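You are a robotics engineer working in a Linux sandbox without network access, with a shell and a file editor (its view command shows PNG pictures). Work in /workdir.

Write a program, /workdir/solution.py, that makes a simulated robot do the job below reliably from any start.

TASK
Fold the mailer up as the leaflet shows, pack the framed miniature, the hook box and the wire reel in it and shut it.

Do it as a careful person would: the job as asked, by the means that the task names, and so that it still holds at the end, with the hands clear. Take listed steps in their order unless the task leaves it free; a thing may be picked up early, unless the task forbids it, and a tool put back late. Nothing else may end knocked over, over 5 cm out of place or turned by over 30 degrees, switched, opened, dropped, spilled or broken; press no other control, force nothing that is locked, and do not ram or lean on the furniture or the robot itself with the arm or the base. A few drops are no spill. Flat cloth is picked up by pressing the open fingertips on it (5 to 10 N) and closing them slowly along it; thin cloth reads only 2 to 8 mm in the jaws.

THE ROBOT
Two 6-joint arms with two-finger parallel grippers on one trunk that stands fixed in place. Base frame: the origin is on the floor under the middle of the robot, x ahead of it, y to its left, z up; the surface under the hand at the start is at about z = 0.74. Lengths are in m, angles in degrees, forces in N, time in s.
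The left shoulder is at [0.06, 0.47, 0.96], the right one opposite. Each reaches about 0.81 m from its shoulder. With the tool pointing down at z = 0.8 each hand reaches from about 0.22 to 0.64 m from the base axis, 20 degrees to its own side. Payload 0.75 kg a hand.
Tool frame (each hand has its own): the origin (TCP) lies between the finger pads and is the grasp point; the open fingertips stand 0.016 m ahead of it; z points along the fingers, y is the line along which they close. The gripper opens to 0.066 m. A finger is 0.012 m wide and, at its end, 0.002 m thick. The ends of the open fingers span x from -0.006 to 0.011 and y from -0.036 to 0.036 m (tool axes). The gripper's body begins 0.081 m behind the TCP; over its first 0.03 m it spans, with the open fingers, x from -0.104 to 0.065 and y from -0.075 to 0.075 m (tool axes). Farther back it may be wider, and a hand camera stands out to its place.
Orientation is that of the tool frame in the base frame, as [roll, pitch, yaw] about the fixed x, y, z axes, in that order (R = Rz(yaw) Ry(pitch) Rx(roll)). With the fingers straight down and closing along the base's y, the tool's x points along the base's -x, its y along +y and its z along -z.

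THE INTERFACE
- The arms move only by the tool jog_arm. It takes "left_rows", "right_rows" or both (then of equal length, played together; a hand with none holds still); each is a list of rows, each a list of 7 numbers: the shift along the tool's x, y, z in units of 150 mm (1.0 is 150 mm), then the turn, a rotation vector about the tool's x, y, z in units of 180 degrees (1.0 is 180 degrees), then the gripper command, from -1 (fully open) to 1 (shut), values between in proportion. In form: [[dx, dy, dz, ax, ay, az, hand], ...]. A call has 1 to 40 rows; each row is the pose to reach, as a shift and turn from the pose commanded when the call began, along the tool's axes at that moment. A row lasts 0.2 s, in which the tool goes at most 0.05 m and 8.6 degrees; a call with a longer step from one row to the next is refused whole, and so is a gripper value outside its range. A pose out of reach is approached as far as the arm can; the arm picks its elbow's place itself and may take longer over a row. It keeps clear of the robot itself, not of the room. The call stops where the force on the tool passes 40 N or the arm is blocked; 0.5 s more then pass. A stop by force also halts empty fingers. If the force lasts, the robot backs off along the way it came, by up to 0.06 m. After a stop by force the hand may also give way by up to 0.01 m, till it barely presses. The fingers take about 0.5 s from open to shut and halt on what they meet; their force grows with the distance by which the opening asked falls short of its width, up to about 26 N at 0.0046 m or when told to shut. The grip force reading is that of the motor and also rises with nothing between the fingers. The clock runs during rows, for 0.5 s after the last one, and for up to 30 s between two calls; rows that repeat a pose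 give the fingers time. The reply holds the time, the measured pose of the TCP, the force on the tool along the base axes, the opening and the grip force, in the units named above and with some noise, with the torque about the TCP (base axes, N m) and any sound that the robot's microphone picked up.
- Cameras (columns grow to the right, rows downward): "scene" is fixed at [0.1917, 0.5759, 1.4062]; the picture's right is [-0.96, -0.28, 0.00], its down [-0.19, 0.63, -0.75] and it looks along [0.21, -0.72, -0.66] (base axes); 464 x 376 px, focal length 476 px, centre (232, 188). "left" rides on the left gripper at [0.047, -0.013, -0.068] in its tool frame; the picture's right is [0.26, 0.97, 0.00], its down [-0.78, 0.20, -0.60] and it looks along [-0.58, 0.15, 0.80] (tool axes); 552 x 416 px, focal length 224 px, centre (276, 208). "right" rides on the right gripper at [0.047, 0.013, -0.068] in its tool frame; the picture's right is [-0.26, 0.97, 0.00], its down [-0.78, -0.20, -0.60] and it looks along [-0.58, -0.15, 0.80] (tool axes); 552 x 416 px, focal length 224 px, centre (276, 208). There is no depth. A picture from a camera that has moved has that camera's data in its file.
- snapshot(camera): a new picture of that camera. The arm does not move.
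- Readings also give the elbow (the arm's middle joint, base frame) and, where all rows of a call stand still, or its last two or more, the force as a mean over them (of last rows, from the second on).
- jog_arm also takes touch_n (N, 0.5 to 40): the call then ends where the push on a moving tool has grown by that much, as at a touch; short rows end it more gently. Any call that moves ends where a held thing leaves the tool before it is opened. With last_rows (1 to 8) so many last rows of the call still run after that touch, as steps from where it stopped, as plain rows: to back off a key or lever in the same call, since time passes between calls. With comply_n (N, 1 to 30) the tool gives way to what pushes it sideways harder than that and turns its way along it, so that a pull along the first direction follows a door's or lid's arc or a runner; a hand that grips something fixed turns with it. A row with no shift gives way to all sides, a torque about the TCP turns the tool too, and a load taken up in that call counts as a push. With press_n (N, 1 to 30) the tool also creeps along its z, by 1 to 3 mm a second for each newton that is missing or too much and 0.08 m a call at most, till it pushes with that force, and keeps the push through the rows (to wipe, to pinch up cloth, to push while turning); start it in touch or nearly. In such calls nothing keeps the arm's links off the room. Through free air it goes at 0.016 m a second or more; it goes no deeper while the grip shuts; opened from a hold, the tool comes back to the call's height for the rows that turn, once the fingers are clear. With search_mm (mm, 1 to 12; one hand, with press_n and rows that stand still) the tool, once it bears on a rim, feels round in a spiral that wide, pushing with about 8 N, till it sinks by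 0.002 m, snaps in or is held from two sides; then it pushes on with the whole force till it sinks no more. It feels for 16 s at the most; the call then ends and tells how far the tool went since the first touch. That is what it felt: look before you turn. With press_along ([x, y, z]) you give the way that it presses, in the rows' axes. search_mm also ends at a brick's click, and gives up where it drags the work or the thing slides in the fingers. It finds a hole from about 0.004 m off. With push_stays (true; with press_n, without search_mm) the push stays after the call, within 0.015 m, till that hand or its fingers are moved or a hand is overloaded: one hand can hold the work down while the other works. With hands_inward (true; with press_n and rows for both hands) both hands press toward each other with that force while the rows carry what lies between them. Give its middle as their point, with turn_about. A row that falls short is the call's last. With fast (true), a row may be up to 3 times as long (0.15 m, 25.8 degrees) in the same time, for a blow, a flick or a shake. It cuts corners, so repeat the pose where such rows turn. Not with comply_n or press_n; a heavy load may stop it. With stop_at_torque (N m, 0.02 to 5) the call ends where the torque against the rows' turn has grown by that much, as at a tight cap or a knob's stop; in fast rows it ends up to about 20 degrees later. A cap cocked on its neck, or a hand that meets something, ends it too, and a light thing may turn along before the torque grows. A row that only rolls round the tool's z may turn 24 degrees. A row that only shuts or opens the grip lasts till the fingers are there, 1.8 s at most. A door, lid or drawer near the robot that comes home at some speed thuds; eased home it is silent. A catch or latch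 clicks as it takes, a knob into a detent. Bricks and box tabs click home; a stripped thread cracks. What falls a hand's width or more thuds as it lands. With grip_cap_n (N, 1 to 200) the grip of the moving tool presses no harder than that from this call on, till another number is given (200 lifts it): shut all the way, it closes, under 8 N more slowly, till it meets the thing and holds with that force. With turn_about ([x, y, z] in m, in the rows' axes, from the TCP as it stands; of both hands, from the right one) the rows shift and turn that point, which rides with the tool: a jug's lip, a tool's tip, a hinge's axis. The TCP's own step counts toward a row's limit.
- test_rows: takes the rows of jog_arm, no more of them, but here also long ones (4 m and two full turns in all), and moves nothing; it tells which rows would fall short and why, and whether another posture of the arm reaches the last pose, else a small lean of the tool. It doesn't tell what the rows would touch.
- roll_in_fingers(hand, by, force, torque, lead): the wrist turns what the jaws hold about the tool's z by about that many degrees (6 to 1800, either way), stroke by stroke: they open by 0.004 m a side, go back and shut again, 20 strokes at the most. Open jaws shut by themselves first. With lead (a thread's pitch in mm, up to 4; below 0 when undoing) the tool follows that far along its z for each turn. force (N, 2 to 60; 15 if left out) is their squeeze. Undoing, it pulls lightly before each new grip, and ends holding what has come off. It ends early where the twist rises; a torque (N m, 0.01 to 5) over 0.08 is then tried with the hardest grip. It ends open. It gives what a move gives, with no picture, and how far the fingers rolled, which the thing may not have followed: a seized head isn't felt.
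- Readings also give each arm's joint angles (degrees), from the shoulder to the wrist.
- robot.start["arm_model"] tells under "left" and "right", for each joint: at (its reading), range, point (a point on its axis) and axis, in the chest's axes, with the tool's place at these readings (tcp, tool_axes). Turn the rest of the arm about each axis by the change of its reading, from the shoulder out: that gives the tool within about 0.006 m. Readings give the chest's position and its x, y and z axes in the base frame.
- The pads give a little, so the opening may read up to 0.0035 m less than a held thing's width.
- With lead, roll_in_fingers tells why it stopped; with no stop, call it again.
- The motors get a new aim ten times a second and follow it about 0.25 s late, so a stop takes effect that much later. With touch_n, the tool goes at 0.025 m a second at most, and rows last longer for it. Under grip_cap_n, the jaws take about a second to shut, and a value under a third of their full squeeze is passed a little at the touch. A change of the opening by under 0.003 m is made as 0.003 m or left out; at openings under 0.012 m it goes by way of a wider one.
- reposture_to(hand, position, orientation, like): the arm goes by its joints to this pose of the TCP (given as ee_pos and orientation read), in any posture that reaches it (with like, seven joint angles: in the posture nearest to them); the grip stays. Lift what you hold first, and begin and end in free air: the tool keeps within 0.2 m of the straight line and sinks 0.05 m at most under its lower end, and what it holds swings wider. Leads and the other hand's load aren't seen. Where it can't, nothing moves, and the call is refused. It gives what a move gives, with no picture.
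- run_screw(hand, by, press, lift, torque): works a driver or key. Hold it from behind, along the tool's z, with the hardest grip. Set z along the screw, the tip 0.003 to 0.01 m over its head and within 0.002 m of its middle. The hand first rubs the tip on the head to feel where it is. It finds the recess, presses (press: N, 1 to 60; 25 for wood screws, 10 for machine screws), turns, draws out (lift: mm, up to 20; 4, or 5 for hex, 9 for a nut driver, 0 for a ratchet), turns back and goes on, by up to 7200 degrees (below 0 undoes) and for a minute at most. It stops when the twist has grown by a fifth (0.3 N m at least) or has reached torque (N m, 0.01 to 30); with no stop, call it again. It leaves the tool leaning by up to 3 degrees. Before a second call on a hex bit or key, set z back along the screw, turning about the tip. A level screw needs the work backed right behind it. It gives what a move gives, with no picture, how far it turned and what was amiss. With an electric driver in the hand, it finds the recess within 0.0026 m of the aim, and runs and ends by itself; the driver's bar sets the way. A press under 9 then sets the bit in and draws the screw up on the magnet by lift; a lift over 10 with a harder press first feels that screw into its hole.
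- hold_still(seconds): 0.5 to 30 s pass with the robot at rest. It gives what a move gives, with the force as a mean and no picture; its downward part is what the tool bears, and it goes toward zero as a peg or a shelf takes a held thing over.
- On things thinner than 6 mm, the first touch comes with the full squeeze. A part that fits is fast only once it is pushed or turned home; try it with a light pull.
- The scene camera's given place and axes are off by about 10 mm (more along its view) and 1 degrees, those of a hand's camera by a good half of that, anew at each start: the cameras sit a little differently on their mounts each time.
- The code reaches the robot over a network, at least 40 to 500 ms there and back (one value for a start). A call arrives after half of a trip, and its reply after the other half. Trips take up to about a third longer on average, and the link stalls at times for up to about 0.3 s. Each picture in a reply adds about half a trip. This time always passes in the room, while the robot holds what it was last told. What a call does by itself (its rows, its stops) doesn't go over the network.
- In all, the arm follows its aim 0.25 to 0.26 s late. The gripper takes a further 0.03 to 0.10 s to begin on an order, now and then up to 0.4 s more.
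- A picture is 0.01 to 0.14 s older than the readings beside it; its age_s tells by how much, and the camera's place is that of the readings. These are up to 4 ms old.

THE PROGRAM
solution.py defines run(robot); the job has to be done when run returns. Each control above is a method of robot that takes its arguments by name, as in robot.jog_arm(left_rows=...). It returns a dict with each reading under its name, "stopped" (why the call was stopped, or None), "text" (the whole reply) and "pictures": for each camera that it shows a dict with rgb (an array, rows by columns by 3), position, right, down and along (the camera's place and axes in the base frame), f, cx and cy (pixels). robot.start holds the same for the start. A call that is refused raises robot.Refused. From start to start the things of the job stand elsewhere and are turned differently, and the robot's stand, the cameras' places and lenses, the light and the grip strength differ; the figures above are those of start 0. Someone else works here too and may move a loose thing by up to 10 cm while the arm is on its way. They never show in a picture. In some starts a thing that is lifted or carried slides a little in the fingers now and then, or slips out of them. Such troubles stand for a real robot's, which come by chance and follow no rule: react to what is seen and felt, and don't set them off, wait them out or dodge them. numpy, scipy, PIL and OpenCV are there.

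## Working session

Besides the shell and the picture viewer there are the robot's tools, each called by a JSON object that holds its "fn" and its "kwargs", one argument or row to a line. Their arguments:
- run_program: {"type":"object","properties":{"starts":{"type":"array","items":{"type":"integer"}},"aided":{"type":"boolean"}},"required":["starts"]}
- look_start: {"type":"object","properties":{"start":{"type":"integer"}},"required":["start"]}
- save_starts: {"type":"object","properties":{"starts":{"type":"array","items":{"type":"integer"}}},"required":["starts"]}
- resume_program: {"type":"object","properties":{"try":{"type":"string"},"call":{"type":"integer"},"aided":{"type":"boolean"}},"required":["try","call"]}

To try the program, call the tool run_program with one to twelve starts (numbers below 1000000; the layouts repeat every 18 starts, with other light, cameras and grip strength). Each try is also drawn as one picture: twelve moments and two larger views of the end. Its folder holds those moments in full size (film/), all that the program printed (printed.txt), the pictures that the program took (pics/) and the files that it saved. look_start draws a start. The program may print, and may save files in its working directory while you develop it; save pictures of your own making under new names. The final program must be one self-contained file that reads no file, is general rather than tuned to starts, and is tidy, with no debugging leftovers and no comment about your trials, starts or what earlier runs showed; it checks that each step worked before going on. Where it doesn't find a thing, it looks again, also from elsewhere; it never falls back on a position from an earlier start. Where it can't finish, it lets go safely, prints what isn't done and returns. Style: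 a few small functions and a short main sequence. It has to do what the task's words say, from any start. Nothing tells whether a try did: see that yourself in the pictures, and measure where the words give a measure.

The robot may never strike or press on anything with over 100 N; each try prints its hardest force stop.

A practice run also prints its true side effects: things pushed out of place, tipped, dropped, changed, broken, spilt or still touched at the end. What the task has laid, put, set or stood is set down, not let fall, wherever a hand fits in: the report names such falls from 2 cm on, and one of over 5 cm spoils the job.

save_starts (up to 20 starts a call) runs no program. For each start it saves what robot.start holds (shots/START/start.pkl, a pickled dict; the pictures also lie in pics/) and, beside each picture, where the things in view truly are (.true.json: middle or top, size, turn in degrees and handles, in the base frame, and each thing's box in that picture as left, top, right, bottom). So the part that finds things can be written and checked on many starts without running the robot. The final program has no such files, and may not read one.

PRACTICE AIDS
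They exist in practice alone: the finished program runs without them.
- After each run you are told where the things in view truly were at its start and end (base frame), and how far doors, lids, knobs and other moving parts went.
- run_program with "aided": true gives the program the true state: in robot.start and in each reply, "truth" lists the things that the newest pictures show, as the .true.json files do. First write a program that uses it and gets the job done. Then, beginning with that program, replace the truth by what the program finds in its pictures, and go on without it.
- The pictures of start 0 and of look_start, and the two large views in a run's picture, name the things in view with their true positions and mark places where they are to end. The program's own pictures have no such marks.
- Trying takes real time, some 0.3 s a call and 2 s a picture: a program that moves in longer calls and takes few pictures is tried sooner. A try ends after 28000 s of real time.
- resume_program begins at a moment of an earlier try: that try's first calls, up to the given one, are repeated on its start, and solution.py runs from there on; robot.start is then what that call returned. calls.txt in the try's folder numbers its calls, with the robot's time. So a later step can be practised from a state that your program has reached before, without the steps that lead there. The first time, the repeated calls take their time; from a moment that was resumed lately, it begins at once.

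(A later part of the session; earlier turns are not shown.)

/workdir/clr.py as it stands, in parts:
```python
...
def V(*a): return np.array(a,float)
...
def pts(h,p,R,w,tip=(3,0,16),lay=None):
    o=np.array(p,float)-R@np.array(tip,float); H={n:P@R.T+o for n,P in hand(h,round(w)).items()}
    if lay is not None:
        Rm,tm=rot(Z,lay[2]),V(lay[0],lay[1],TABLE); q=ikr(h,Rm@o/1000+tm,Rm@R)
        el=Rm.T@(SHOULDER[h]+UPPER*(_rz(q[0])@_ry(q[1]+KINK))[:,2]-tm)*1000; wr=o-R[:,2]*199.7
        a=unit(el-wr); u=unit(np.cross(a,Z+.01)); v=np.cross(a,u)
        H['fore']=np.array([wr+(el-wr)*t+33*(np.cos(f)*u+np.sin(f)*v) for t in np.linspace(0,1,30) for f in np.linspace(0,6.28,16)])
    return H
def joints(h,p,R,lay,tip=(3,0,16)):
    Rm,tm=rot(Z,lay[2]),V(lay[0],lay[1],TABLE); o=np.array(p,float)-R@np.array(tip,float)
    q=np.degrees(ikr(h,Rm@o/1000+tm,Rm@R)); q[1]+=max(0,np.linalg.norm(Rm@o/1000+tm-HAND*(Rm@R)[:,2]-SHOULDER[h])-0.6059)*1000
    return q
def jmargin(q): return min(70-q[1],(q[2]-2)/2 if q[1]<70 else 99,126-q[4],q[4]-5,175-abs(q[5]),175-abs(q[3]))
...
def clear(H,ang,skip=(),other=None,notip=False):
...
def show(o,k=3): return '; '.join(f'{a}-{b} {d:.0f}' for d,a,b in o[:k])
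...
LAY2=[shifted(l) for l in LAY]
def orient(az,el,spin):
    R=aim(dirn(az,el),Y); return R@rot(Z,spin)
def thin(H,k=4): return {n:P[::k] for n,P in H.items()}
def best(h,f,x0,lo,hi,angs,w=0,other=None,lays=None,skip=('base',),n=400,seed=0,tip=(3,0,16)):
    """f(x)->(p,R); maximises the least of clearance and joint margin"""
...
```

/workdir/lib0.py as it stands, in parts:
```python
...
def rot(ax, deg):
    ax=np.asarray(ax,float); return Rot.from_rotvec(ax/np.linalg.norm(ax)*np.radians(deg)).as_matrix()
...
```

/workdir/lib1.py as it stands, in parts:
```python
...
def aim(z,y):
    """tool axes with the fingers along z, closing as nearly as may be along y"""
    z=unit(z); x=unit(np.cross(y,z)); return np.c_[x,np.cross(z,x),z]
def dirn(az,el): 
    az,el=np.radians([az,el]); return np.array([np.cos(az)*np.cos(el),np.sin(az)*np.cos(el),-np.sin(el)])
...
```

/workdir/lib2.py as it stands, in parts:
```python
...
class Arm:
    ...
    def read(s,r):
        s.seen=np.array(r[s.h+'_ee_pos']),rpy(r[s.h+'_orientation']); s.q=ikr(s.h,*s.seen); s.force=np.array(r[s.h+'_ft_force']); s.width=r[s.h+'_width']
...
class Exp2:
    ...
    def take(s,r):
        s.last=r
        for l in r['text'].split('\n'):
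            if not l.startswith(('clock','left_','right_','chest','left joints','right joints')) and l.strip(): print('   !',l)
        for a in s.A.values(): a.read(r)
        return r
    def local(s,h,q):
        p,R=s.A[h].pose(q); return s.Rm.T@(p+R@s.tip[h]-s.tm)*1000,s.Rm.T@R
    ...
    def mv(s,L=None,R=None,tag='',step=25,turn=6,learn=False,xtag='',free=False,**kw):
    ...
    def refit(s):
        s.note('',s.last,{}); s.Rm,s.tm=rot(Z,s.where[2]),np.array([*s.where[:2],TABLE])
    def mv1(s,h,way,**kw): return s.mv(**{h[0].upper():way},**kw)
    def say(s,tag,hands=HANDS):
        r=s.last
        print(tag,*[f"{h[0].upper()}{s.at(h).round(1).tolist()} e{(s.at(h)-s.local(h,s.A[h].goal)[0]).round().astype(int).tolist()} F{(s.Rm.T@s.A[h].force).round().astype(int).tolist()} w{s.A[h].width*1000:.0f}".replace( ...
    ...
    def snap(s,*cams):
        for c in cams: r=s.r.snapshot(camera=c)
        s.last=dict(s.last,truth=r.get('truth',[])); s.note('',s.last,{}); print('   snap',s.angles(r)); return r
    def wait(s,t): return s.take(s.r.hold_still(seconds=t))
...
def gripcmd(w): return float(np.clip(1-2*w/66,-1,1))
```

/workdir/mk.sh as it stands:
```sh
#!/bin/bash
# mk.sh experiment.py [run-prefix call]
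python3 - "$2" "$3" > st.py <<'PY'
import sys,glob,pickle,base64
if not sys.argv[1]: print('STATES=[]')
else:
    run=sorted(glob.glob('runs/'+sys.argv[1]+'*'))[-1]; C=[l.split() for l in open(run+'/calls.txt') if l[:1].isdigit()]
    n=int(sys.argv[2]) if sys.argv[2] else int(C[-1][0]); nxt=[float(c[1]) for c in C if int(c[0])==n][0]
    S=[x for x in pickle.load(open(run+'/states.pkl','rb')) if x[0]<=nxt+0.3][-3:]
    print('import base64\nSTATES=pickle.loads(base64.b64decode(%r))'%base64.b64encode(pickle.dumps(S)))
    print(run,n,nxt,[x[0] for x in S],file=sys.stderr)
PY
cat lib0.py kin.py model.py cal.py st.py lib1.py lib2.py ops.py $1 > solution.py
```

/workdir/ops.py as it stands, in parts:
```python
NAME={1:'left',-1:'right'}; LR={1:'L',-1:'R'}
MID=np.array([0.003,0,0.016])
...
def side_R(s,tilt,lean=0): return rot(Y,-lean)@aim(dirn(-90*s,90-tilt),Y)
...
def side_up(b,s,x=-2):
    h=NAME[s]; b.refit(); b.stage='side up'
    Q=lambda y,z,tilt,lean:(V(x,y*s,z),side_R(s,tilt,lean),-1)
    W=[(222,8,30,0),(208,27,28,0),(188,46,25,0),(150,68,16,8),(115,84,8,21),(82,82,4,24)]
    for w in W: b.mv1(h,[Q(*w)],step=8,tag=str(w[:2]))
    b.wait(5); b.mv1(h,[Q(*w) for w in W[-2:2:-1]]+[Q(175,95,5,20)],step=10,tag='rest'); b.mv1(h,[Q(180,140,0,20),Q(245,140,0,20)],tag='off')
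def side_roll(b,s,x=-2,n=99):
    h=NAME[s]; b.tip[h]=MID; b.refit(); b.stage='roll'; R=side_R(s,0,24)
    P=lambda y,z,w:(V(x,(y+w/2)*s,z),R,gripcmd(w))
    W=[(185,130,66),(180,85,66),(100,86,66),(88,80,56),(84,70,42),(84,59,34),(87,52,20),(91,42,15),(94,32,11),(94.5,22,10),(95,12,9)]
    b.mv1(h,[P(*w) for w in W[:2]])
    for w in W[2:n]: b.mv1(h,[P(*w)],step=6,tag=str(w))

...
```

{"fn": "resume_program", "kwargs": {
  "try": "runs/039_start2",
  "call": 126,
  "aided": true
}}

```text
start 2: the program ran to its end; ended at 485 s after 27 calls; force stops 0; side effects: mailer right back ear is still touched; picture: runs/040_start2/film.png
truly, at the start (base frame, m): mailer middle [0.348, -0.009, 0.741], turned -86.0 degrees; framed miniature middle [0.528, 0.241, 0.748], turned 60.0 degrees; mailer inside top [0.352, -0.008, 0.743], turned -86.0 degrees; hook box middle [0.414, -0.351, 0.748], turned -44.0 degrees; wire reel middle [0.52, -0.318, 0.748], turned -110.0 degrees; mailer right inner wall middle [0.363, -0.212, 0.741], turned to 0.0 degrees (shut 90.0, open 0.0); mailer right wall top middle [0.36, -0.178, 0.741], turned to 0.0 degrees (shut 90.0, open 0.0); mailer right outer wall middle [0.358, -0.143, 0.741], turned to -0.0 degrees (shut 90.0, open 0.0); mailer right back ear middle [0.441, -0.126, 0.741], turned to 0.0 degrees (shut 90.0, open 0.0); mailer right front ear middle [0.273, -0.138, 0.741], turned to -0.0 degrees (shut 90.0, open 0.0); mailer left outer wall middle [0.339, 0.126, 0.741], turned to -0.0 degrees (shut 90.0, open 0.0); mailer left back ear middle [0.423, 0.121, 0.741], turned to 0.0 degrees (shut 90.0, open 0.0); mailer right lid wing middle [0.525, -0.112, 0.741], turned to 0.0 degrees (shut 90.0,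 open 0.0); mailer left wall top middle [0.336, 0.161, 0.741], turned to 0.0 degrees (shut 90.0, open 0.0); mailer back wall middle [0.434, -0.003, 0.741], turned to -0.0 degrees (shut 90.0, open 0.0); mailer left front ear middle [0.255, 0.109, 0.741], turned to -0.0 degrees (shut 90.0, open 0.0)
truly, at the end (base frame, m): mailer middle [0.357, -0.005, 0.742], turned -84.0 degrees; framed miniature middle [0.528, 0.241, 0.748], turned 60.0 degrees; mailer inside top [0.361, -0.004, 0.743], turned -84.0 degrees; hook box middle [0.414, -0.351, 0.748], turned -44.0 degrees; wire reel middle [0.52, -0.318, 0.748], turned -110.0 degrees; mailer right back ear middle [0.399, -0.101, 0.773], turned to 90.4 degrees (shut 90.0, open 0.0); mailer left inner wall middle [0.346, 0.103, 0.811], turned to 76.8 degrees (shut 90.0, open 0.0); mailer right front ear middle [0.332, -0.108, 0.775], turned to 89.2 degrees (shut 90.0, open 0.0); mailer right outer wall middle [0.372, -0.139, 0.742], turned to 0.2 degrees (shut 90.0, open 0.0); mailer left wall top middle [0.343, 0.132, 0.798], turned to 27.4 degrees (shut 90.0, open 0.0); mailer left front ear middle [0.311, 0.092, 0.775], turned to 87.1 degrees (shut 90.0, open 0.0); mailer right lid wing middle [0.429, -0.113, 0.857], turned to 0.0 degrees (shut 90.0, open 0.0); mailer left outer wall middle [0.345, 0.115, 0.768], turned to 57.4 degrees (shut 90.0, open 0.0); mailer right wall top middle [0.375, -0.174, 0.742], turned to 5.1 degrees (shut 90.0, open 0.0); mailer left back ear middle [0.378, 0.098, 0.773], turned to 90.0 degrees (shut 90.0, open 0.0); mailer left lid wing middle [0.405, 0.116, 0.857], turned to 0.1 degrees (shut 90.0, open 0.0)
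truly, parts that move: mailer right inner wall turns from 90 (shut) to 0 (open) degrees: 0 at the start, 0 to 42.5 on the way, 18.8 at the end; mailer right wall top turns from 90 (shut) to 0 (open) degrees: 0 at the start, -0.1 to 19.1 on the way, 5.1 at the end; mailer right outer wall turns from 90 (shut) to 0 (open) degrees: -0 at the start, -0.1 to 0.2 on the way, 0.2 at the end; mailer right back ear turns from 90 (shut) to 0 (open) degrees: 0 at the start, 0 to 155.8 on the way, 90.4 at the end; mailer right front ear turns from 90 (shut) to 0 (open) degrees: -0 at the start, -33.8 to 151.4 on the way, 89.2 at the end; mailer left outer wall turns from 90 (shut) to 0 (open) degrees: -0 at the start, -0.1 to 90.5 on the way, 57.4 at the end; mailer left back ear turns from 90 (shut) to 0 (open) degrees: 0 at the start, 0 to 158.1 on the way, 90 at the end; mailer right lid wing turns from 90 (shut) to 0 (open) degrees: 0 at the start, 0 to 0 on the way, 0 at the end
   snap front=80 back=88 innerL=27 topR=5 innerR=19 fearR=89 bearR=89
(222, 8) L[-2.0,221.2,9.0] e[0,-1,1] F[-2,3,2] w66 topL=2 fearL=91 bearL=93
(208, 27) L[-2.0,207.6,27.1] e[0,0,0] F[0,1,-4] w66 outerL=4 topL=5 innerL=35
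(188, 46) L[-1.7,189.2,45.2] e[0,1,-1] F[-1,2,-3] w66 outerL=10 topL=10 innerL=46 M[0,0,2] 0 t0
(150, 68) L[-0.8,151.9,68.1] e[1,2,0] F[-3,6,1] w66 outerL=28 topL=15 innerL=72 M[1,0,1] -1 t0
(115, 84) L[-0.9,115.4,84.8] e[1,0,1] F[-2,6,1] w66 outerL=56 topL=13 M[1,0,1] -1 t0
(82, 82) L[-1.1,80.8,84.1] e[1,-1,2] F[-2,5,1] w66 outerL=80 topL=12 innerL=70 M[1,0,1] -1 t0
rest L[-3.3,174.8,95.0] e[-1,0,0] F[2,-4,-2] w66 outerL=44 topL=4 innerL=40 M[1,0,1] -1 t0
off L[-1.5,244.2,140.5] e[1,-1,1] F[2,-4,-1] w66  M[1,0,1] -1 t0
   snap  M[1,0,1] -1 t0
(100, 86, 66) L[-1.1,132.9,87.7] e[1,0,2] F[-2,4,2] w66 outerL=79 topL=8 innerL=57
(88, 80, 56) L[-0.8,114.8,82.8] e[1,-1,3] F[-1,5,2] w56 outerL=86 topL=10 innerL=63
(84, 70, 42) L[-0.6,101.8,74.2] e[1,-3,4] F[-1,4,4] w42 outerL=90 topL=13 innerL=77
(84, 59, 34) L[-0.3,97.2,63.7] e[2,-4,5] F[-1,4,4] w34 outerL=90 topL=14 innerL=101
(87, 52, 20) L[-0.2,95.8,56.2] e[2,-1,4] F[-3,7,7] w18 topL=11 innerL=128
   ! stopped in row 2 (left hand): the held thing left the tool; the commanded pose is now the measured one
(91, 42, 15) L[4.0,95.0,55.7] e[6,-3,14] F[-2,4,13] w12 topL=27 fearL=90 bearL=92 M[3,-4,1] 0 t0
(94, 32, 11) L[4.1,94.6,50.5] e[6,-5,18] F[-5,8,17] w13 topL=34 innerL=127 M[4,-4,2] -1 t0
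(94.5, 22, 10) L[6.5,94.8,40.8] e[9,-5,19] F[-2,5,16] w11 topL=49 innerL=124 bearL=90 M[4,-5,1] -1 t0
(95, 12, 9) L[7.4,95.4,30.1] e[9,-4,18] F[-2,7,15] w10 topL=54 innerL=122 M[4,-5,1] -1 t0
   snap  M[4,-5,1] -1 t0
open L[5.2,93.8,21.7] e[7,-6,10] F[0,0,2] w40 outerL=90 topL=42 innerL=116 M[4,-4,2] 0 t0
up L[-29.6,95.2,83.8] e[1,-4,8] F[1,-3,-2] w40 outerL=59 topL=28 innerL=77 fearL=87 bearR=90 M[-1,-3,2] 1 t0
   snap outerL=57 M[-1,-3,2] 1 t0
```

```bash
cd /workdir && cat > t3.py <<'EOF'
from clr import *
a=dict(front=82,back=87,fearL=90,fearR=90,bearL=90,bearR=90,outerL=90,topL=70,innerL=110,topR=5,innerR=20)
for xl,lean in ((-2,24),(-15,18),(-20,10)):
  for flip in (1,-1):
    L=pts('left',V(xl,100,25),rot(Y,-lean)@aim(-Z,Y*flip),11); print(xl,lean,flip,show(clear(thin(L),a,skip=('base','outerL','topL','innerL','fearL','bearL'),notip=True)))
    if flip==1 and lean<20: continue
    best('right',lambda x:(V(x[3],98,68),orient(*x[:3])),(90,45,0,25),(40,20,-180,10),(140,75,180,42),[a],other=thin(L,2),skip=('base','outerL','topL','innerL','fearL','bearL'),n=250,lays=LAY2[:4])
EOF
python3 t3.py
```

```text
-2 24 1 brk-tuck 11; brk-lid 11; f--front 12
[ 40  50 180  36] 1.4 f--other f- 1; rail-other motor 1; f+-other f- 1 | joints [11, 24, 19, 4]
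-2 24 -1 f+-front 8; f--front 12; rail-front 28
[40 59 62 23] 1.4 f--other rail 1; f--other f+ 1; f--other motor 1 | joints [21, 14, 22, 14]
-15 18 1 f--front 8; brk-lid 9; brk-wingL 10
-15 18 -1 f+-front 4; f--front 10; f+-table 33
[40 56 65 26] 1.4 cam-other motor 1; f--other f+ 1; rail-other rail 1 | joints [19, 6, 23, 11]
-20 10 1 brk-lid 0; brk-tuck 0; brk-wingL 0
-20 10 -1 f+-front 8; f--front 12; cam-wingL 29
[ 67  68 -88  25] 1.5 f+-other cam 2; rail-other motor 2; rail-other rail 2 | joints [30, 32, 16, 31]
```

```bash
cd /workdir && cat > t2.py <<'EOF'
from clr import *
for s,h in ((1,'left'),(-1,'right')):
  for c in (1,-1):
   for y,z,tilt,lean in [(165,55,0,18),(99,66,0,18),(99,66,15,18)]:
        R=rot(Y,-lean)@aim(dirn(-90*s,90-tilt),X*c); w=0
        p=V(-2,y*s,z)
        k='L' if s>0 else 'R'
        a=dict(front=86,back=87,fearL=90,fearR=90,bearL=90,bearR=90)
        o=clear(thin(pts(h,p,R,w),2),a,skip=('base','outer'+k,'top'+k,'inner'+k),notip=True)
        o=[c for c in o if c[2]!='table']
        print(h,c,'camy',R[1,0].round(1),y,z,tilt,lean,show(o,1),np.round([jmargin(joints(h,p,R,l)) for l in LAY2]).astype(int).tolist())
EOF
python3 t2.py
```

```text
left 1 camy 1.0 165 55 0 18 rail-wingL 23 [36, 30, 34, 29, 32, 40, 33, 37, 35, 37, 32, 25, 27, 33, 16, 28, 36, 32]
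left 1 camy 1.0 99 66 0 18 f--fearL 21 [27, 24, 39, 17, 21, 31, 30, 27, 24, 28, 26, 33, 35, 29, 14, 15, 26, 21]
left 1 camy 1.0 99 66 15 18 f--fearL 20 [30, 29, 21, 28, 31, 30, 32, 36, 34, 30, 31, 18, 16, 31, 16, 27, 34, 31]
left -1 camy -1.0 165 55 0 18 rail-wingL 21 [13, 31, 7, 7, 5, -4, 33, 4, 3, 7, 32, 25, 25, 34, 16, 7, -2, 10]
left -1 camy -1.0 99 66 0 18 rail-tuck 17 [13, 25, 7, 10, 0, -1, 30, 0, -2, 8, 27, 31, 21, 29, 14, 10, 0, 11]
left -1 camy -1.0 99 66 15 18 rail-lid 20 [20, 30, 14, 11, 5, -2, 32, 5, 3, 12, 31, 17, 16, 30, 16, 11, -1, 15]
right 1 camy 1.0 165 55 0 18 rail-wingR 24 [17, 3, 21, 17, 18, 22, 15, 20, 19, 22, 6, 0, 5, 5, 19, 16, 19, 19]
right 1 camy 1.0 99 66 0 18 f--fearR 21 [14, 0, 18, 24, 24, 30, 10, 26, 25, 20, 3, 2, 6, 1, 13, 24, 27, 20]
right 1 camy 1.0 99 66 15 18 f--fearR 20 [11, 6, 18, 9, 18, 15, 21, 18, 17, 12, 11, 3, 11, 8, 26, 9, 13, 9]
right -1 camy -1.0 165 55 0 18 rail-wingR 20 [23, 30, 29, 17, 19, 23, 38, 21, 20, 22, 32, 40, 37, 34, 41, 17, 20, 19]
right -1 camy -1.0 99 66 0 18 rail-tuck 17 [31, 38, 38, 25, 24, 30, 46, 27, 26, 30, 40, 33, 35, 43, 44, 24, 27, 27]
right -1 camy -1.0 99 66 15 18 rail-lid 19 [12, 16, 18, 10, 18, 16, 25, 18, 17, 12, 19, 27, 24, 21, 29, 10, 14, 10]
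```

```bash
cd /workdir && cat >> ops.py <<'EOF'
def knee(b,s,x=-2,F=(5,12)):
    h=NAME[s]; b.tip[h]=MID; b.refit(); b.stage='knee'; R=rot(Y,-18)@aim(dirn(-90*s,85),X*s)
    P=lambda y,z,f=(0,0):(V(x,y*s,z),R,1,V(0,-f[0]*s,-f[1]))
    b.mv1(h,[P(185,130),P(175,55)],free=True)
    for w in ((135,68),(106,77),(101,73),(100,68,(F[0]/2,F[1]/2)),(99,66.5,F)): b.mv1(h,[P(*w)],step=6,tag=str(w))
    b.wait(5); b.say('knee',[h]); b.mv1(h,[P(100,72),P(135,80),P(175,75),P(185,130)],step=12,tag='rest')
EOF
python3 - <<'EOF'
s=open('ops.py').read()
s=s.replace("W=[(185,130,66),(180,85,66),(100,86,66),(88,80,56),(84,70,42),(84,59,34),(87,52,20),(91,42,15),(94,32,11),(94.5,22,10),(95,12,9)]",
"W=[(185,130,66),(180,80,66),(100,82,66),(75,72,66),(68,55,60),(74,38,42),(82,27,28),(90,22,17),(94,20,11)]")
s=s.replace("""    for w in W: b.mv1(h,[Q(*w)],step=8,tag=str(w[:2]))
    b.wait(5); b.mv1(h,[Q(*w) for w in W[-2:2:-1]]+[Q(175,95,5,20)],step=10,tag='rest'); b.mv1(h,[Q(180,140,0,20),Q(245,140,0,20)],tag='off')""",
"""    b.mv1(h,[Q(*w) for w in W],step=8)
    b.wait(4); b.say('up',[h]); b.mv1(h,[Q(*w) for w in W[-2:2:-1]]+[Q(175,95,5,20),Q(180,140,0,20)],step=10,tag='rest')""")
open('ops.py','w').write(s)
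EOF
cat > e19.py <<'EOF'
def run(robot):
    b=Exp2(robot,2,(0.348,-0.009,4.0)); look=lambda:b.snap('scene','left','right')
    b.refit(); R=aim(dirn(-90,80),X); b.tip['left']=MID
    b.mv(L=[(V(-80,70,120),R,1),(V(-80,70,52),R)],free=True); b.mv(L=[(V(-56,70,52),R)],step=6,tag='front'); b.snap('left'); b.mv(L=[(V(-80,70,52),R),(V(-80,70,120),R)],tag='front'); b.snap('left')
    Q=lambda y,z:(V(-2,y,z),side_R(1,30),-1); b.tip['left']=MID+[0,0.033,0]; b.mv(L=[Q(245,100),Q(243,3)],free=True)
    side_up(b,1); knee(b,1); b.snap('left')
    side_roll(b,1); b.snap('left')
    p,R=b.local('left',b.A['left'].goal)
    r=b.mv(L=[(p,R,gripcmd(40))],tag='open')
    r=b.mv(L=[(p-R[:,2]*70,R)],tag='up'); b.snap('left')
EOF
./mk.sh e19.py 039 126
```

```text
runs/039_start2 126 433.1 [430.0, 433.1, 433.1]
```

{"fn": "resume_program", "kwargs": {
  "try": "runs/039_start2",
  "call": 126,
  "aided": true
}}

```text
start 2: the program ran to its end; ended at 517 s after 31 calls; force stops 0; side effects: mailer right back ear is still touched; picture: runs/041_start2/film.png
truly, at the start (base frame, m): mailer middle [0.348, -0.009, 0.741], turned -86.0 degrees; framed miniature middle [0.528, 0.241, 0.748], turned 60.0 degrees; mailer inside top [0.352, -0.008, 0.743], turned -86.0 degrees; hook box middle [0.414, -0.351, 0.748], turned -44.0 degrees; wire reel middle [0.52, -0.318, 0.748], turned -110.0 degrees; mailer right inner wall middle [0.363, -0.212, 0.741], turned to 0.0 degrees (shut 90.0, open 0.0); mailer right wall top middle [0.36, -0.178, 0.741], turned to 0.0 degrees (shut 90.0, open 0.0); mailer right outer wall middle [0.358, -0.143, 0.741], turned to -0.0 degrees (shut 90.0, open 0.0); mailer right back ear middle [0.441, -0.126, 0.741], turned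 to 0.0 degrees (shut 90.0, open 0.0); mailer right front ear middle [0.273, -0.138, 0.741], turned to -0.0 degrees (shut 90.0, open 0.0); mailer left outer wall middle [0.339, 0.126, 0.741], turned to -0.0 degrees (shut 90.0, open 0.0); mailer left back ear middle [0.423, 0.121, 0.741], turned to 0.0 degrees (shut 90.0, open 0.0); mailer right lid wing middle [0.525, -0.112, 0.741], turned to 0.0 degrees (shut 90.0, open 0.0); mailer left wall top middle [0.336, 0.161, 0.741], turned to 0.0 degrees (shut 90.0, open 0.0); mailer back wall middle [0.434, -0.003, 0.741], turned to -0.0 degrees (shut 90.0, open 0.0); mailer left front ear middle [0.255, 0.109, 0.741], turned to -0.0 degrees (shut 90.0, open 0.0)
truly, at the end (base frame, m): mailer middle [0.361, -0.004, 0.742], turned -85.0 degrees; framed miniature middle [0.528, 0.241, 0.748], turned 60.0 degrees; mailer inside top [0.365, -0.004, 0.743], turned -85.0 degrees; hook box middle [0.414, -0.351, 0.748], turned -44.0 degrees; wire reel middle [0.52, -0.318, 0.748], turned -110.0 degrees; mailer right back ear middle [0.401, -0.101, 0.773], turned to 89.4 degrees (shut 90.0, open 0.0); mailer left inner wall middle [0.35, 0.112, 0.813], turned to 70.2 degrees (shut 90.0, open 0.0); mailer right front ear middle [0.338, -0.107, 0.773], turned to 89.2 degrees (shut 90.0, open 0.0); mailer right outer wall middle [0.372, -0.138, 0.742], turned to 0.6 degrees (shut 90.0, open 0.0); mailer left front ear middle [0.32, 0.093, 0.773], turned to 88.5 degrees (shut 90.0, open 0.0); mailer left wall top middle [0.348, 0.138, 0.795], turned to 28.8 degrees (shut 90.0, open 0.0); mailer right lid wing middle [0.429, -0.114, 0.858], turned to 0.0 degrees (shut 90.0, open 0.0); mailer right wall top middle [0.376, -0.173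, 0.743], turned to 5.1 degrees (shut 90.0, open 0.0); mailer left lid wing middle [0.409, 0.116, 0.858], turned to 0.1 degrees (shut 90.0, open 0.0); mailer left outer wall middle [0.35, 0.118, 0.767], turned to 51.8 degrees (shut 90.0, open 0.0); mailer left back ear middle [0.383, 0.099, 0.773], turned to 88.5 degrees (shut 90.0, open 0.0)
truly, parts that move: mailer right inner wall turns from 90 (shut) to 0 (open) degrees: 0 at the start, 0 to 18.8 on the way, 18.8 at the end; mailer right wall top turns from 90 (shut) to 0 (open) degrees: 0 at the start, 0 to 5.1 on the way, 5.1 at the end; mailer right outer wall turns from 90 (shut) to 0 (open) degrees: -0 at the start, -0 to 0.6 on the way, 0.6 at the end; mailer right back ear turns from 90 (shut) to 0 (open) degrees: 0 at the start, 0 to 89.4 on the way, 89.4 at the end; mailer right front ear turns from 90 (shut) to 0 (open) degrees: -0 at the start, -0 to 89.3 on the way, 89.2 at the end; mailer left outer wall turns from 90 (shut) to 0 (open) degrees: -0 at the start, -0 to 90.5 on the way, 51.8 at the end; mailer left back ear turns from 90 (shut) to 0 (open) degrees: 0 at the start, 0 to 93.1 on the way, 88.5 at the end; mailer right lid wing turns from 90 (shut) to 0 (open) degrees: 0 at the start, 0 to 0 on the way, 0 at the end
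front L[-61.9,68.4,53.9] e[-6,-2,2] F[-3,3,1] w0 front=84 back=88 fearL=91 bearL=93 topR=5 innerR=19 fearR=89 bearR=89 M[4,-1,1] -2 t0
   snap front=88 M[4,-1,1] -2 t0
front L[-80.3,68.7,121.5] e[0,-1,2] F[1,-1,-3] w0  M[4,-1,1] -2 t0
   snap  M[4,-1,1] -2 t0
up L[-0.4,81.2,83.7] e[2,-1,2] F[-1,4,2] w66 outerL=80 topL=12 innerL=71
rest L[-2.2,179.4,141.4] e[0,-1,1] F[1,-1,-3] w66 topL=4 innerL=40
(135, 68) L[-1.2,135.3,68.5] e[1,0,0] F[-2,5,2] w0 outerL=68 innerL=42
(106, 77) L[-0.5,106.6,77.6] e[2,1,1] F[-2,5,1] w0 outerL=88
(101, 73) L[-0.3,101.0,75.6] e[2,0,3] F[-2,5,3] w0 outerL=90 topL=9 innerL=53
(100, 68, (2.5, 6.0)) L[-0.3,98.6,71.9] e[2,-1,4] F[1,4,14] w0 topL=16 innerL=69
(99, 66.5, (5, 12)) L[-0.3,95.8,70.4] e[2,-3,4] F[2,4,16] w0 topL=37 innerL=57
knee L[-0.6,95.0,69.7] e[1,-4,3] F[2,2,16] w0 topL=46 innerL=52
rest L[-1.1,183.5,130.5] e[1,-2,0] F[0,-2,-3] w0 topL=24 innerL=40
   snap 
(100, 82, 66) L[-1.1,132.5,83.3] e[1,0,1] F[-2,3,2] w66 outerL=75 topL=29 innerL=49
(75, 72, 66) L[-1.1,108.4,73.7] e[1,0,2] F[-1,5,2] w66 outerL=90 topL=34 innerL=55
(68, 55, 60) L[-0.5,95.4,57.5] e[1,-3,3] F[-1,4,4] w60 topL=43 innerL=70
(74, 38, 42) L[-2.0,89.6,41.8] e[0,-5,4] F[-1,3,3] w42 outerL=85 topL=48 innerL=87 fearL=90 bearL=90
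(82, 27, 28) L[-2.2,93.2,28.4] e[0,-3,1] F[0,-3,4] w29 outerL=88 topL=46 innerL=110
(90, 22, 17) L[-1.2,97.3,23.7] e[1,-1,2] F[0,-1,3] w15 outerL=90 innerL=125
   ! stopped in row 1 (left hand): the held thing left the tool; the commanded pose is now the measured one
(94, 20, 11) L[-0.7,98.8,21.4] e[1,-1,1] F[1,-1,-1] w12 topL=54 innerL=122 M[1,-1,2] 0 t0
   snap  M[1,-1,2] 0 t0
open L[-0.3,98.1,21.4] e[2,-1,1] F[2,-2,0] w40 outerL=89 topL=44 innerL=115 M[1,-1,2] 0 t0
up L[-30.3,96.0,92.6] e[0,-3,9] F[2,-4,-2] w40 outerL=52 topL=29 innerL=70 fearL=88 bearL=88 M[-1,-1,2] 1 t0
   snap  M[-1,-1,2] 1 t0
```

```bash
cd /workdir && python3 - <<'EOF'
s=open('ops.py').read()
s=s.replace("for w in ((135,68),(106,77),(101,73),(100,68,(F[0]/2,F[1]/2)),(99,66.5,F)): b.mv1(h,[P(*w)],step=6,tag=str(w))",
"for w in ((106,77),(103,73),(102,68,(4,6)),(100,66.5,(8,10)),(99,66.5,(10,14)),(99,66.5,(10,19))): b.mv1(h,[P(*w)],step=6); b.wait(1.5); b.say(str(w),[h])")
s=s.replace("b.wait(5); b.say('knee',[h])","b.wait(3); b.say('knee',[h])")
open('ops.py','w').write(s)
EOF
./mk.sh e19.py 039 126
```

```text
runs/039_start2 126 433.1 [430.0, 433.1, 433.1]
```

{"fn": "resume_program", "kwargs": {
  "try": "runs/039_start2",
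  "call": 126,
  "aided": true
}}

```text
start 2: the program ran to its end; ended at 532 s after 37 calls; force stops 3, the hardest at 49 N; side effects: mailer right back ear is still touched; picture: runs/042_start2/film.png
truly, at the start (base frame, m): mailer middle [0.348, -0.009, 0.741], turned -86.0 degrees; framed miniature middle [0.528, 0.241, 0.748], turned 60.0 degrees; mailer inside top [0.352, -0.008, 0.743], turned -86.0 degrees; hook box middle [0.414, -0.351, 0.748], turned -44.0 degrees; wire reel middle [0.52, -0.318, 0.748], turned -110.0 degrees; mailer right inner wall middle [0.363, -0.212, 0.741], turned to 0.0 degrees (shut 90.0, open 0.0); mailer right wall top middle [0.36, -0.178, 0.741], turned to 0.0 degrees (shut 90.0, open 0.0); mailer right outer wall middle [0.358, -0.143, 0.741], turned to -0.0 degrees (shut 90.0, open 0.0); mailer right back ear middle [0.441, -0.126, 0.741], turned to 0.0 degrees (shut 90.0, open 0.0); mailer right front ear middle [0.273, -0.138, 0.741], turned to -0.0 degrees (shut 90.0, open 0.0); mailer left outer wall middle [0.339, 0.126, 0.741], turned to -0.0 degrees (shut 90.0, open 0.0); mailer left back ear middle [0.423, 0.121, 0.741], turned to 0.0 degrees (shut 90.0, open 0.0); mailer right lid wing middle [0.525, -0.112, 0.741], turned to 0.0 degrees (shut 90.0, open 0.0); mailer left wall top middle [0.336, 0.161, 0.741], turned to 0.0 degrees (shut 90.0, open 0.0); mailer back wall middle [0.434, -0.003, 0.741], turned to -0.0 degrees (shut 90.0, open 0.0); mailer left front ear middle [0.255, 0.109, 0.741], turned to -0.0 degrees (shut 90.0, open 0.0)
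truly, at the end (base frame, m): mailer middle [0.371, -0.016, 0.742], turned -85.0 degrees; framed miniature middle [0.528, 0.241, 0.748], turned 60.0 degrees; mailer inside top [0.375, -0.016, 0.743], turned -85.0 degrees; hook box middle [0.414, -0.351, 0.748], turned -44.0 degrees; wire reel middle [0.52, -0.318, 0.748], turned -110.0 degrees; mailer right back ear middle [0.41, -0.113, 0.773], turned to 91.5 degrees (shut 90.0, open 0.0); mailer right front ear middle [0.348, -0.119, 0.773], turned to 89.2 degrees (shut 90.0, open 0.0); mailer right outer wall middle [0.382, -0.151, 0.742], turned to 0.0 degrees (shut 90.0, open 0.0); mailer right lid wing middle [0.439, -0.126, 0.857], turned to 0.0 degrees (shut 90.0, open 0.0); mailer left inner wall middle [0.361, 0.098, 0.815], turned to 39.6 degrees (shut 90.0, open 0.0); mailer right wall top middle [0.385, -0.186, 0.742], turned to 5.1 degrees (shut 90.0, open 0.0); mailer left lid wing middle [0.42, 0.103, 0.857], turned to 0.1 degrees (shut 90.0, open 0.0); mailer back wall middle [0.426, -0.012, 0.773], turned to 87.3 degrees (shut 90.0, open 0.0); mailer right inner wall middle [0.388, -0.217, 0.755], turned to 18.8 degrees (shut 90.0, open 0.0); mailer left wall top middle [0.358, 0.124, 0.795], turned to 53.6 degrees (shut 90.0, open 0.0); mailer left front ear middle [0.33, 0.08, 0.773], turned to 91.3 degrees (shut 90.0, open 0.0)
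truly, parts that move: mailer right inner wall turns from 90 (shut) to 0 (open) degrees: 0 at the start, 0 to 18.8 on the way, 18.8 at the end; mailer right wall top turns from 90 (shut) to 0 (open) degrees: 0 at the start, 0 to 5.1 on the way, 5.1 at the end; mailer right outer wall turns from 90 (shut) to 0 (open) degrees: -0 at the start, -0 to -0 on the way, 0 at the end; mailer right back ear turns from 90 (shut) to 0 (open) degrees: 0 at the start, 0 to 91.7 on the way, 91.5 at the end; mailer right front ear turns from 90 (shut) to 0 (open) degrees: -0 at the start, -0 to 89.3 on the way, 89.2 at the end; mailer left outer wall turns from 90 (shut) to 0 (open) degrees: -0 at the start, -0 to 90.7 on the way, 78.1 at the end; mailer left back ear turns from 90 (shut) to 0 (open) degrees: 0 at the start, 0 to 104.6 on the way, 93.4 at the end; mailer right lid wing turns from 90 (shut) to 0 (open) degrees: 0 at the start, 0 to 0 on the way, 0 at the end
] e[0,-2,1] F[1,-1,-3] w0  M[4,-1,1] -2 t0
   snap  M[4,-1,1] -2 t0
up L[-0.4,81.1,84.1] e[2,-1,2] F[-2,4,2] w66 outerL=81 topL=12 innerL=70
rest L[-2.0,179.3,140.9] e[0,-1,1] F[1,-1,-3] w66 topL=4 innerL=39
(106, 77) L[0.0,106.0,78.1] e[2,0,1] F[-2,4,0] w0 outerL=88 innerL=41
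(103, 73) L[0.1,101.4,76.2] e[2,-2,3] F[-2,5,4] w0 outerL=90 topL=8 innerL=50
(102, 68, (4, 6)) L[0.1,98.1,72.1] e[2,-4,4] F[1,5,8] w0 topL=18 innerL=66
(100, 66.5, (8, 10)) L[0.1,94.3,69.7] e[2,-6,3] F[1,7,11] w0 topL=48 innerL=48 fearL=92
(99, 66.5, (10, 14)) L[-0.0,92.9,68.3] e[2,-6,2] F[1,7,10] w0 topL=64 innerL=40
(99, 66.5, (10, 19)) L[-0.9,93.0,65.9] e[1,-6,-1] F[6,-1,13] w0 outerL=89 topL=88 fearL=91
knee L[-1.6,93.4,65.0] e[0,-6,-1] F[7,-1,13] w0 topL=96 bearL=92
rest L[-1.7,184.4,130.8] e[0,-1,1] F[1,-1,-3] w0 topL=54 M[-2,0,1] 1 t0
   snap  M[-2,0,1] 1 t0
(100, 82, 66) L[-1.8,132.7,83.0] e[0,0,1] F[-2,4,1] w66 outerL=59 topL=55
(75, 72, 66) L[-1.6,107.3,72.8] e[0,-1,1] F[-1,5,1] w66 outerL=67 topL=64 innerL=44
(68, 55, 60) L[0.5,94.2,62.7] e[2,-4,8] F[-2,6,11] w60 outerL=72 topL=60 innerL=56 bearL=105
(74, 38, 42) L[0.5,82.2,65.8] e[2,-13,28] F[-10,12,31] w44 outerL=90 topL=56 innerL=40 fearL=93 bearL=94
   ! stops so far: 1, the hardest at 49 N
   ! stopped in row 2 (left hand): the force on the tool passed its limit at 49 N (the readings are from after the stop); the commanded pose is now the measured one
(82, 27, 28) L[4.2,84.4,66.4] e[0,0,0] F[-1,2,5] w28 topL=59 innerL=43 fearL=100 bearL=100 bearR=90 M[4,-6,2] 0 t0
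   ! stops so far: 2, the hardest at 49 N
   ! stopped in row 9 (left hand): the force on the tool passed its limit at 42 N (the readings are from after the stop); the commanded pose is now the measured one
(90, 22, 17) L[8.7,83.3,66.9] e[0,0,0] F[0,0,6] w18 topL=64 fearL=102 bearL=102 bearR=91 M[7,-12,2] 0 t0
   ! stops so far: 3, the hardest at 49 N
   ! stopped in row 9 (left hand): the force on the tool passed its limit at 42 N (the readings are from after the stop); the commanded pose is now the measured one
(94, 20, 11) L[10.6,83.7,66.7] e[0,0,0] F[-1,1,3] w12 topL=71 innerL=47 fearL=99 bearL=99 M[9,-14,2] 0 t0
   snap fearL=98 bearL=98 M[10,-14,2] 0 t0
   ! stops so far: 3, the hardest at 49 N
open L[10.0,84.0,66.6] e[-1,0,0] F[-1,1,1] w40 outerL=78 topL=64 innerL=43 fearL=91 bearL=93 M[10,-14,2] 0 t0
   ! stops so far: 3, the hardest at 49 N
up L[-21.8,85.4,137.1] e[0,-3,8] F[2,-5,-1] w40 topL=54 innerL=40 M[10,-14,2] 0 t0
   snap  M[10,-14,2] 0 t0
```

```bash
cd /workdir && cat >> ops.py <<'EOF'
def roll2(b,s,x=-2,dy=0,dz=0,tilt=8):
    h=NAME[s]; b.tip[h]=MID; b.refit(); b.stage='roll'; R=side_R(s,tilt,24)
    P=lambda y,z,w,fy=0,fz=0:(V(x,(y+dy)*s,z+dz)+R[:,1]*s*w/2,R,gripcmd(w),V(0,-fy*s,-fz))
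    b.mv1(h,[P(185,130,24),P(175,60,24),P(135,72,24),P(110,78,24)],step=12)
    for w in [(101,77,24),(99,73,22,3,3),(96,69,20,6,8),(94,66,18,6,13),(92,62,16,3,10),(90,54,16,0,4),(91,44,15),(93,32,13),(94,20,11)]:
        b.mv1(h,[P(*w)],step=6); b.wait(1); b.say(str(w),[h])
EOF
cat > e19.py <<'EOF'
def run(robot):
    b=Exp2(robot,2,(0.348,-0.009,4.0)); look=lambda:b.snap('scene','left','right')
    b.refit(); R=aim(dirn(-90,80),X); b.tip['left']=MID
    b.mv(L=[(V(-80,70,120),R,1),(V(-80,70,52),R)],free=True); b.mv(L=[(V(-58,70,52),R)],step=6); b.mv(L=[(V(-80,70,52),R),(V(-80,70,120),R)],tag='front'); b.snap('left')
    Q=lambda y,z:(V(-2,y,z),side_R(1,30),-1); b.tip['left']=MID+[0,0.033,0]; b.mv(L=[Q(245,100),Q(243,3)],free=True)
    side_up(b,1); b.snap('left')
    roll2(b,1); b.snap('left')
    p,R=b.local('left',b.A['left'].goal)
    r=b.mv(L=[(p,R,gripcmd(40))],tag='open')
    r=b.mv(L=[(p-R[:,2]*70,R)],tag='up'); b.snap('left')
EOF
sed -i "s/if not l.startswith(('clock',/if not l.startswith(('stops so far','clock',/" lib2.py
./mk.sh e19.py 039 126
```

```text
runs/039_start2 126 433.1 [430.0, 433.1, 433.1]
```

{"fn": "resume_program", "kwargs": {
  "try": "runs/039_start2",
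  "call": 126,
  "aided": true
}}

```text
start 2: the program ran to its end; ended at 509 s after 34 calls; force stops 0; side effects: mailer right back ear is still touched; picture: runs/043_start2/film.png
truly, at the start (base frame, m): mailer middle [0.348, -0.009, 0.741], turned -86.0 degrees; framed miniature middle [0.528, 0.241, 0.748], turned 60.0 degrees; mailer inside top [0.352, -0.008, 0.743], turned -86.0 degrees; hook box middle [0.414, -0.351, 0.748], turned -44.0 degrees; wire reel middle [0.52, -0.318, 0.748], turned -110.0 degrees; mailer right inner wall middle [0.363, -0.212, 0.741], turned to 0.0 degrees (shut 90.0, open 0.0); mailer right wall top middle [0.36, -0.178, 0.741], turned to 0.0 degrees (shut 90.0, open 0.0); mailer right outer wall middle [0.358, -0.143, 0.741], turned to -0.0 degrees (shut 90.0, open 0.0); mailer right back ear middle [0.441, -0.126, 0.741], turned to 0.0 degrees (shut 90.0, open 0.0); mailer right front ear middle [0.273, -0.138, 0.741], turned to -0.0 degrees (shut 90.0, open 0.0); mailer left outer wall middle [0.339, 0.126, 0.741], turned to -0.0 degrees (shut 90.0, open 0.0); mailer left back ear middle [0.423, 0.121, 0.741], turned to 0.0 degrees (shut 90.0, open 0.0); mailer right lid wing middle [0.525, -0.112, 0.741], turned to 0.0 degrees (shut 90.0, open 0.0); mailer left wall top middle [0.336, 0.161, 0.741], turned to 0.0 degrees (shut 90.0, open 0.0); mailer back wall middle [0.434, -0.003, 0.741], turned to -0.0 degrees (shut 90.0, open 0.0); mailer left front ear middle [0.255, 0.109, 0.741], turned to -0.0 degrees (shut 90.0, open 0.0)
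truly, at the end (base frame, m): mailer middle [0.36, -0.005, 0.742], turned -85.0 degrees; framed miniature middle [0.528, 0.241, 0.748], turned 60.0 degrees; mailer inside top [0.364, -0.005, 0.743], turned -85.0 degrees; hook box middle [0.414, -0.351, 0.748], turned -44.0 degrees; wire reel middle [0.52, -0.318, 0.748], turned -110.0 degrees; mailer right back ear middle [0.401, -0.102, 0.773], turned to 89.4 degrees (shut 90.0, open 0.0); mailer left inner wall middle [0.351, 0.11, 0.811], turned to 73.6 degrees (shut 90.0, open 0.0); mailer right front ear middle [0.337, -0.108, 0.773], turned to 89.2 degrees (shut 90.0, open 0.0); mailer right outer wall middle [0.372, -0.14, 0.742], turned to 0.4 degrees (shut 90.0, open 0.0); mailer left wall top middle [0.348, 0.137, 0.795], turned to 29.0 degrees (shut 90.0, open 0.0); mailer left front ear middle [0.32, 0.092, 0.773], turned to 88.3 degrees (shut 90.0, open 0.0); mailer right lid wing middle [0.43, -0.115, 0.857], turned to 0.0 degrees (shut 90.0, open 0.0); mailer left outer wall middle [0.35, 0.117, 0.766], turned to 51.8 degrees (shut 90.0, open 0.0); mailer right wall top middle [0.375, -0.175, 0.742], turned to 5.1 degrees (shut 90.0, open 0.0); mailer left lid wing middle [0.411, 0.115, 0.857], turned to 0.1 degrees (shut 90.0, open 0.0); mailer left back ear middle [0.384, 0.098, 0.773], turned to 88.4 degrees (shut 90.0, open 0.0)
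truly, parts that move: mailer right inner wall turns from 90 (shut) to 0 (open) degrees: 0 at the start, 0 to 18.8 on the way, 18.8 at the end; mailer right wall top turns from 90 (shut) to 0 (open) degrees: 0 at the start, 0 to 5.1 on the way, 5.1 at the end; mailer right outer wall turns from 90 (shut) to 0 (open) degrees: -0 at the start, -0 to 0.4 on the way, 0.4 at the end; mailer right back ear turns from 90 (shut) to 0 (open) degrees: 0 at the start, 0 to 89.4 on the way, 89.4 at the end; mailer right front ear turns from 90 (shut) to 0 (open) degrees: -0 at the start, -0 to 89.3 on the way, 89.2 at the end; mailer left outer wall turns from 90 (shut) to 0 (open) degrees: -0 at the start, -0 to 90.5 on the way, 51.8 at the end; mailer left back ear turns from 90 (shut) to 0 (open) degrees: 0 at the start, 0 to 93.1 on the way, 88.4 at the end; mailer right lid wing turns from 90 (shut) to 0 (open) degrees: 0 at the start, 0 to 0 on the way, 0 at the end
front L[-80.7,68.5,121.5] e[-1,-2,1] F[2,-1,-3] w0 front=87 back=88 fearL=91 topR=5 innerR=19 fearR=89 bearR=89 M[3,-1,1] -2 t0
   snap  M[3,-1,1] -2 t0
up L[-0.2,80.8,84.1] e[2,-1,2] F[-1,5,2] w66 outerL=81 topL=12 innerL=70
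rest L[-2.1,179.5,141.2] e[0,0,1] F[0,0,-3] w66 topL=4 innerL=39
   snap 
(101, 77, 24) L[-0.0,113.2,76.3] e[1,0,1] F[-3,5,1] w24 outerL=90 topL=6 innerL=43 bearL=93
(99, 73, 22, 3, 3) L[0.2,108.2,73.8] e[2,-2,2] F[-2,8,6] w23 topL=16 innerL=61 fearL=92
(96, 69, 20, 6, 8) L[-1.1,100.2,69.7] e[0,-6,2] F[0,5,6] w20 topL=31 innerL=68
(94, 66, 18, 6, 13) L[-5.1,97.4,61.8] e[-4,-5,-3] F[0,1,6] w18 outerL=89 topL=47 innerL=82 fearL=91
(92, 62, 16, 3, 10) L[-4.9,98.2,58.4] e[-3,-2,-3] F[-2,3,7] w15 outerL=90 topL=49 innerL=99
(90, 54, 16, 0, 4) L[-2.4,98.0,53.2] e[-1,0,0] F[-4,4,6] w15 topL=48 innerL=108
(91, 44, 15) L[1.8,97.6,47.5] e[3,-1,4] F[-2,4,6] w15 topL=45 innerL=116
   ! stopped in row 2 (left hand): the held thing left the tool; the commanded pose is now the measured one
(93, 32, 13) L[3.6,98.4,37.3] e[5,-1,6] F[0,-1,1] w12 topL=47 innerL=125 fearL=90 bearL=90 M[2,-1,2] 0 t0
   ! stopped in row 2 (left hand): the held thing left the tool; the commanded pose is now the measured one
(94, 20, 11) L[6.1,96.5,32.1] e[8,-3,13] F[0,2,8] w12 topL=53 innerL=122 M[4,-3,2] 0 t0
   snap  M[4,-3,2] 0 t0
open L[3.9,97.2,27.7] e[6,-2,8] F[0,1,3] w40 outerL=89 topL=42 innerL=113 M[4,-3,2] 0 t0
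up L[-28.7,105.8,90.3] e[1,-3,8] F[2,-4,-3] w40 outerL=52 topL=29 innerL=74 fearL=88 bearL=88 M[-1,-2,1] 1 t0
   snap  M[-1,-2,1] 1 t0
```

```bash
cd /workdir && python3 - <<'EOF'
s=open('ops.py').read()
a=s.index('def roll2')
s=s[:a]+'''def roll2(b,s,x=-2):
    h=NAME[s]; b.tip[h]=MID; b.refit(); b.stage='roll'
    def P(y,z,w,tilt):
        R=side_R(s,tilt,24); return V(x,y*s,z)+R[:,1]*s*w/2,R,gripcmd(w)
    b.mv1(h,[P(185,130,66,15),P(175,68,66,15)],free=True)
    for w in [(115,76,66,15),(75,74,66,15),(66,73,48,15),(66,66,41,14),(68,52,38,10),(74,38,32,6),(83,26,22,3),(90,22,15,0),(94,20,11,0)]:
        b.mv1(h,[P(*w)],step=6,tag=str(w))
'''
s=s.replace("for w in ((106,77),(103,73),(102,68,(4,6)),(100,66.5,(8,10)),(99,66.5,(10,14)),(99,66.5,(10,19))): b.mv1(h,[P(*w)],step=6); b.wait(1.5); b.say(str(w),[h])",
"b.mv1(h,[P(*w) for w in ((106,77),(103,73),(102,68,(4,6)),(100,66.5,(8,10)),(99,66.5,(10,14)),(99,66.5,(10,19)))],step=4,tag='press')")
s=s.replace("b.wait(3); b.say('knee',[h])","b.wait(5); b.say('knee',[h])")
open('ops.py','w').write(s)
EOF
sed -i "s/side_up(b,1); b.snap('left')/side_up(b,1); knee(b,1); b.snap('left')/" e19.py
./mk.sh e19.py 039 126
```

```text
runs/039_start2 126 433.1 [430.0, 433.1, 433.1]
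```

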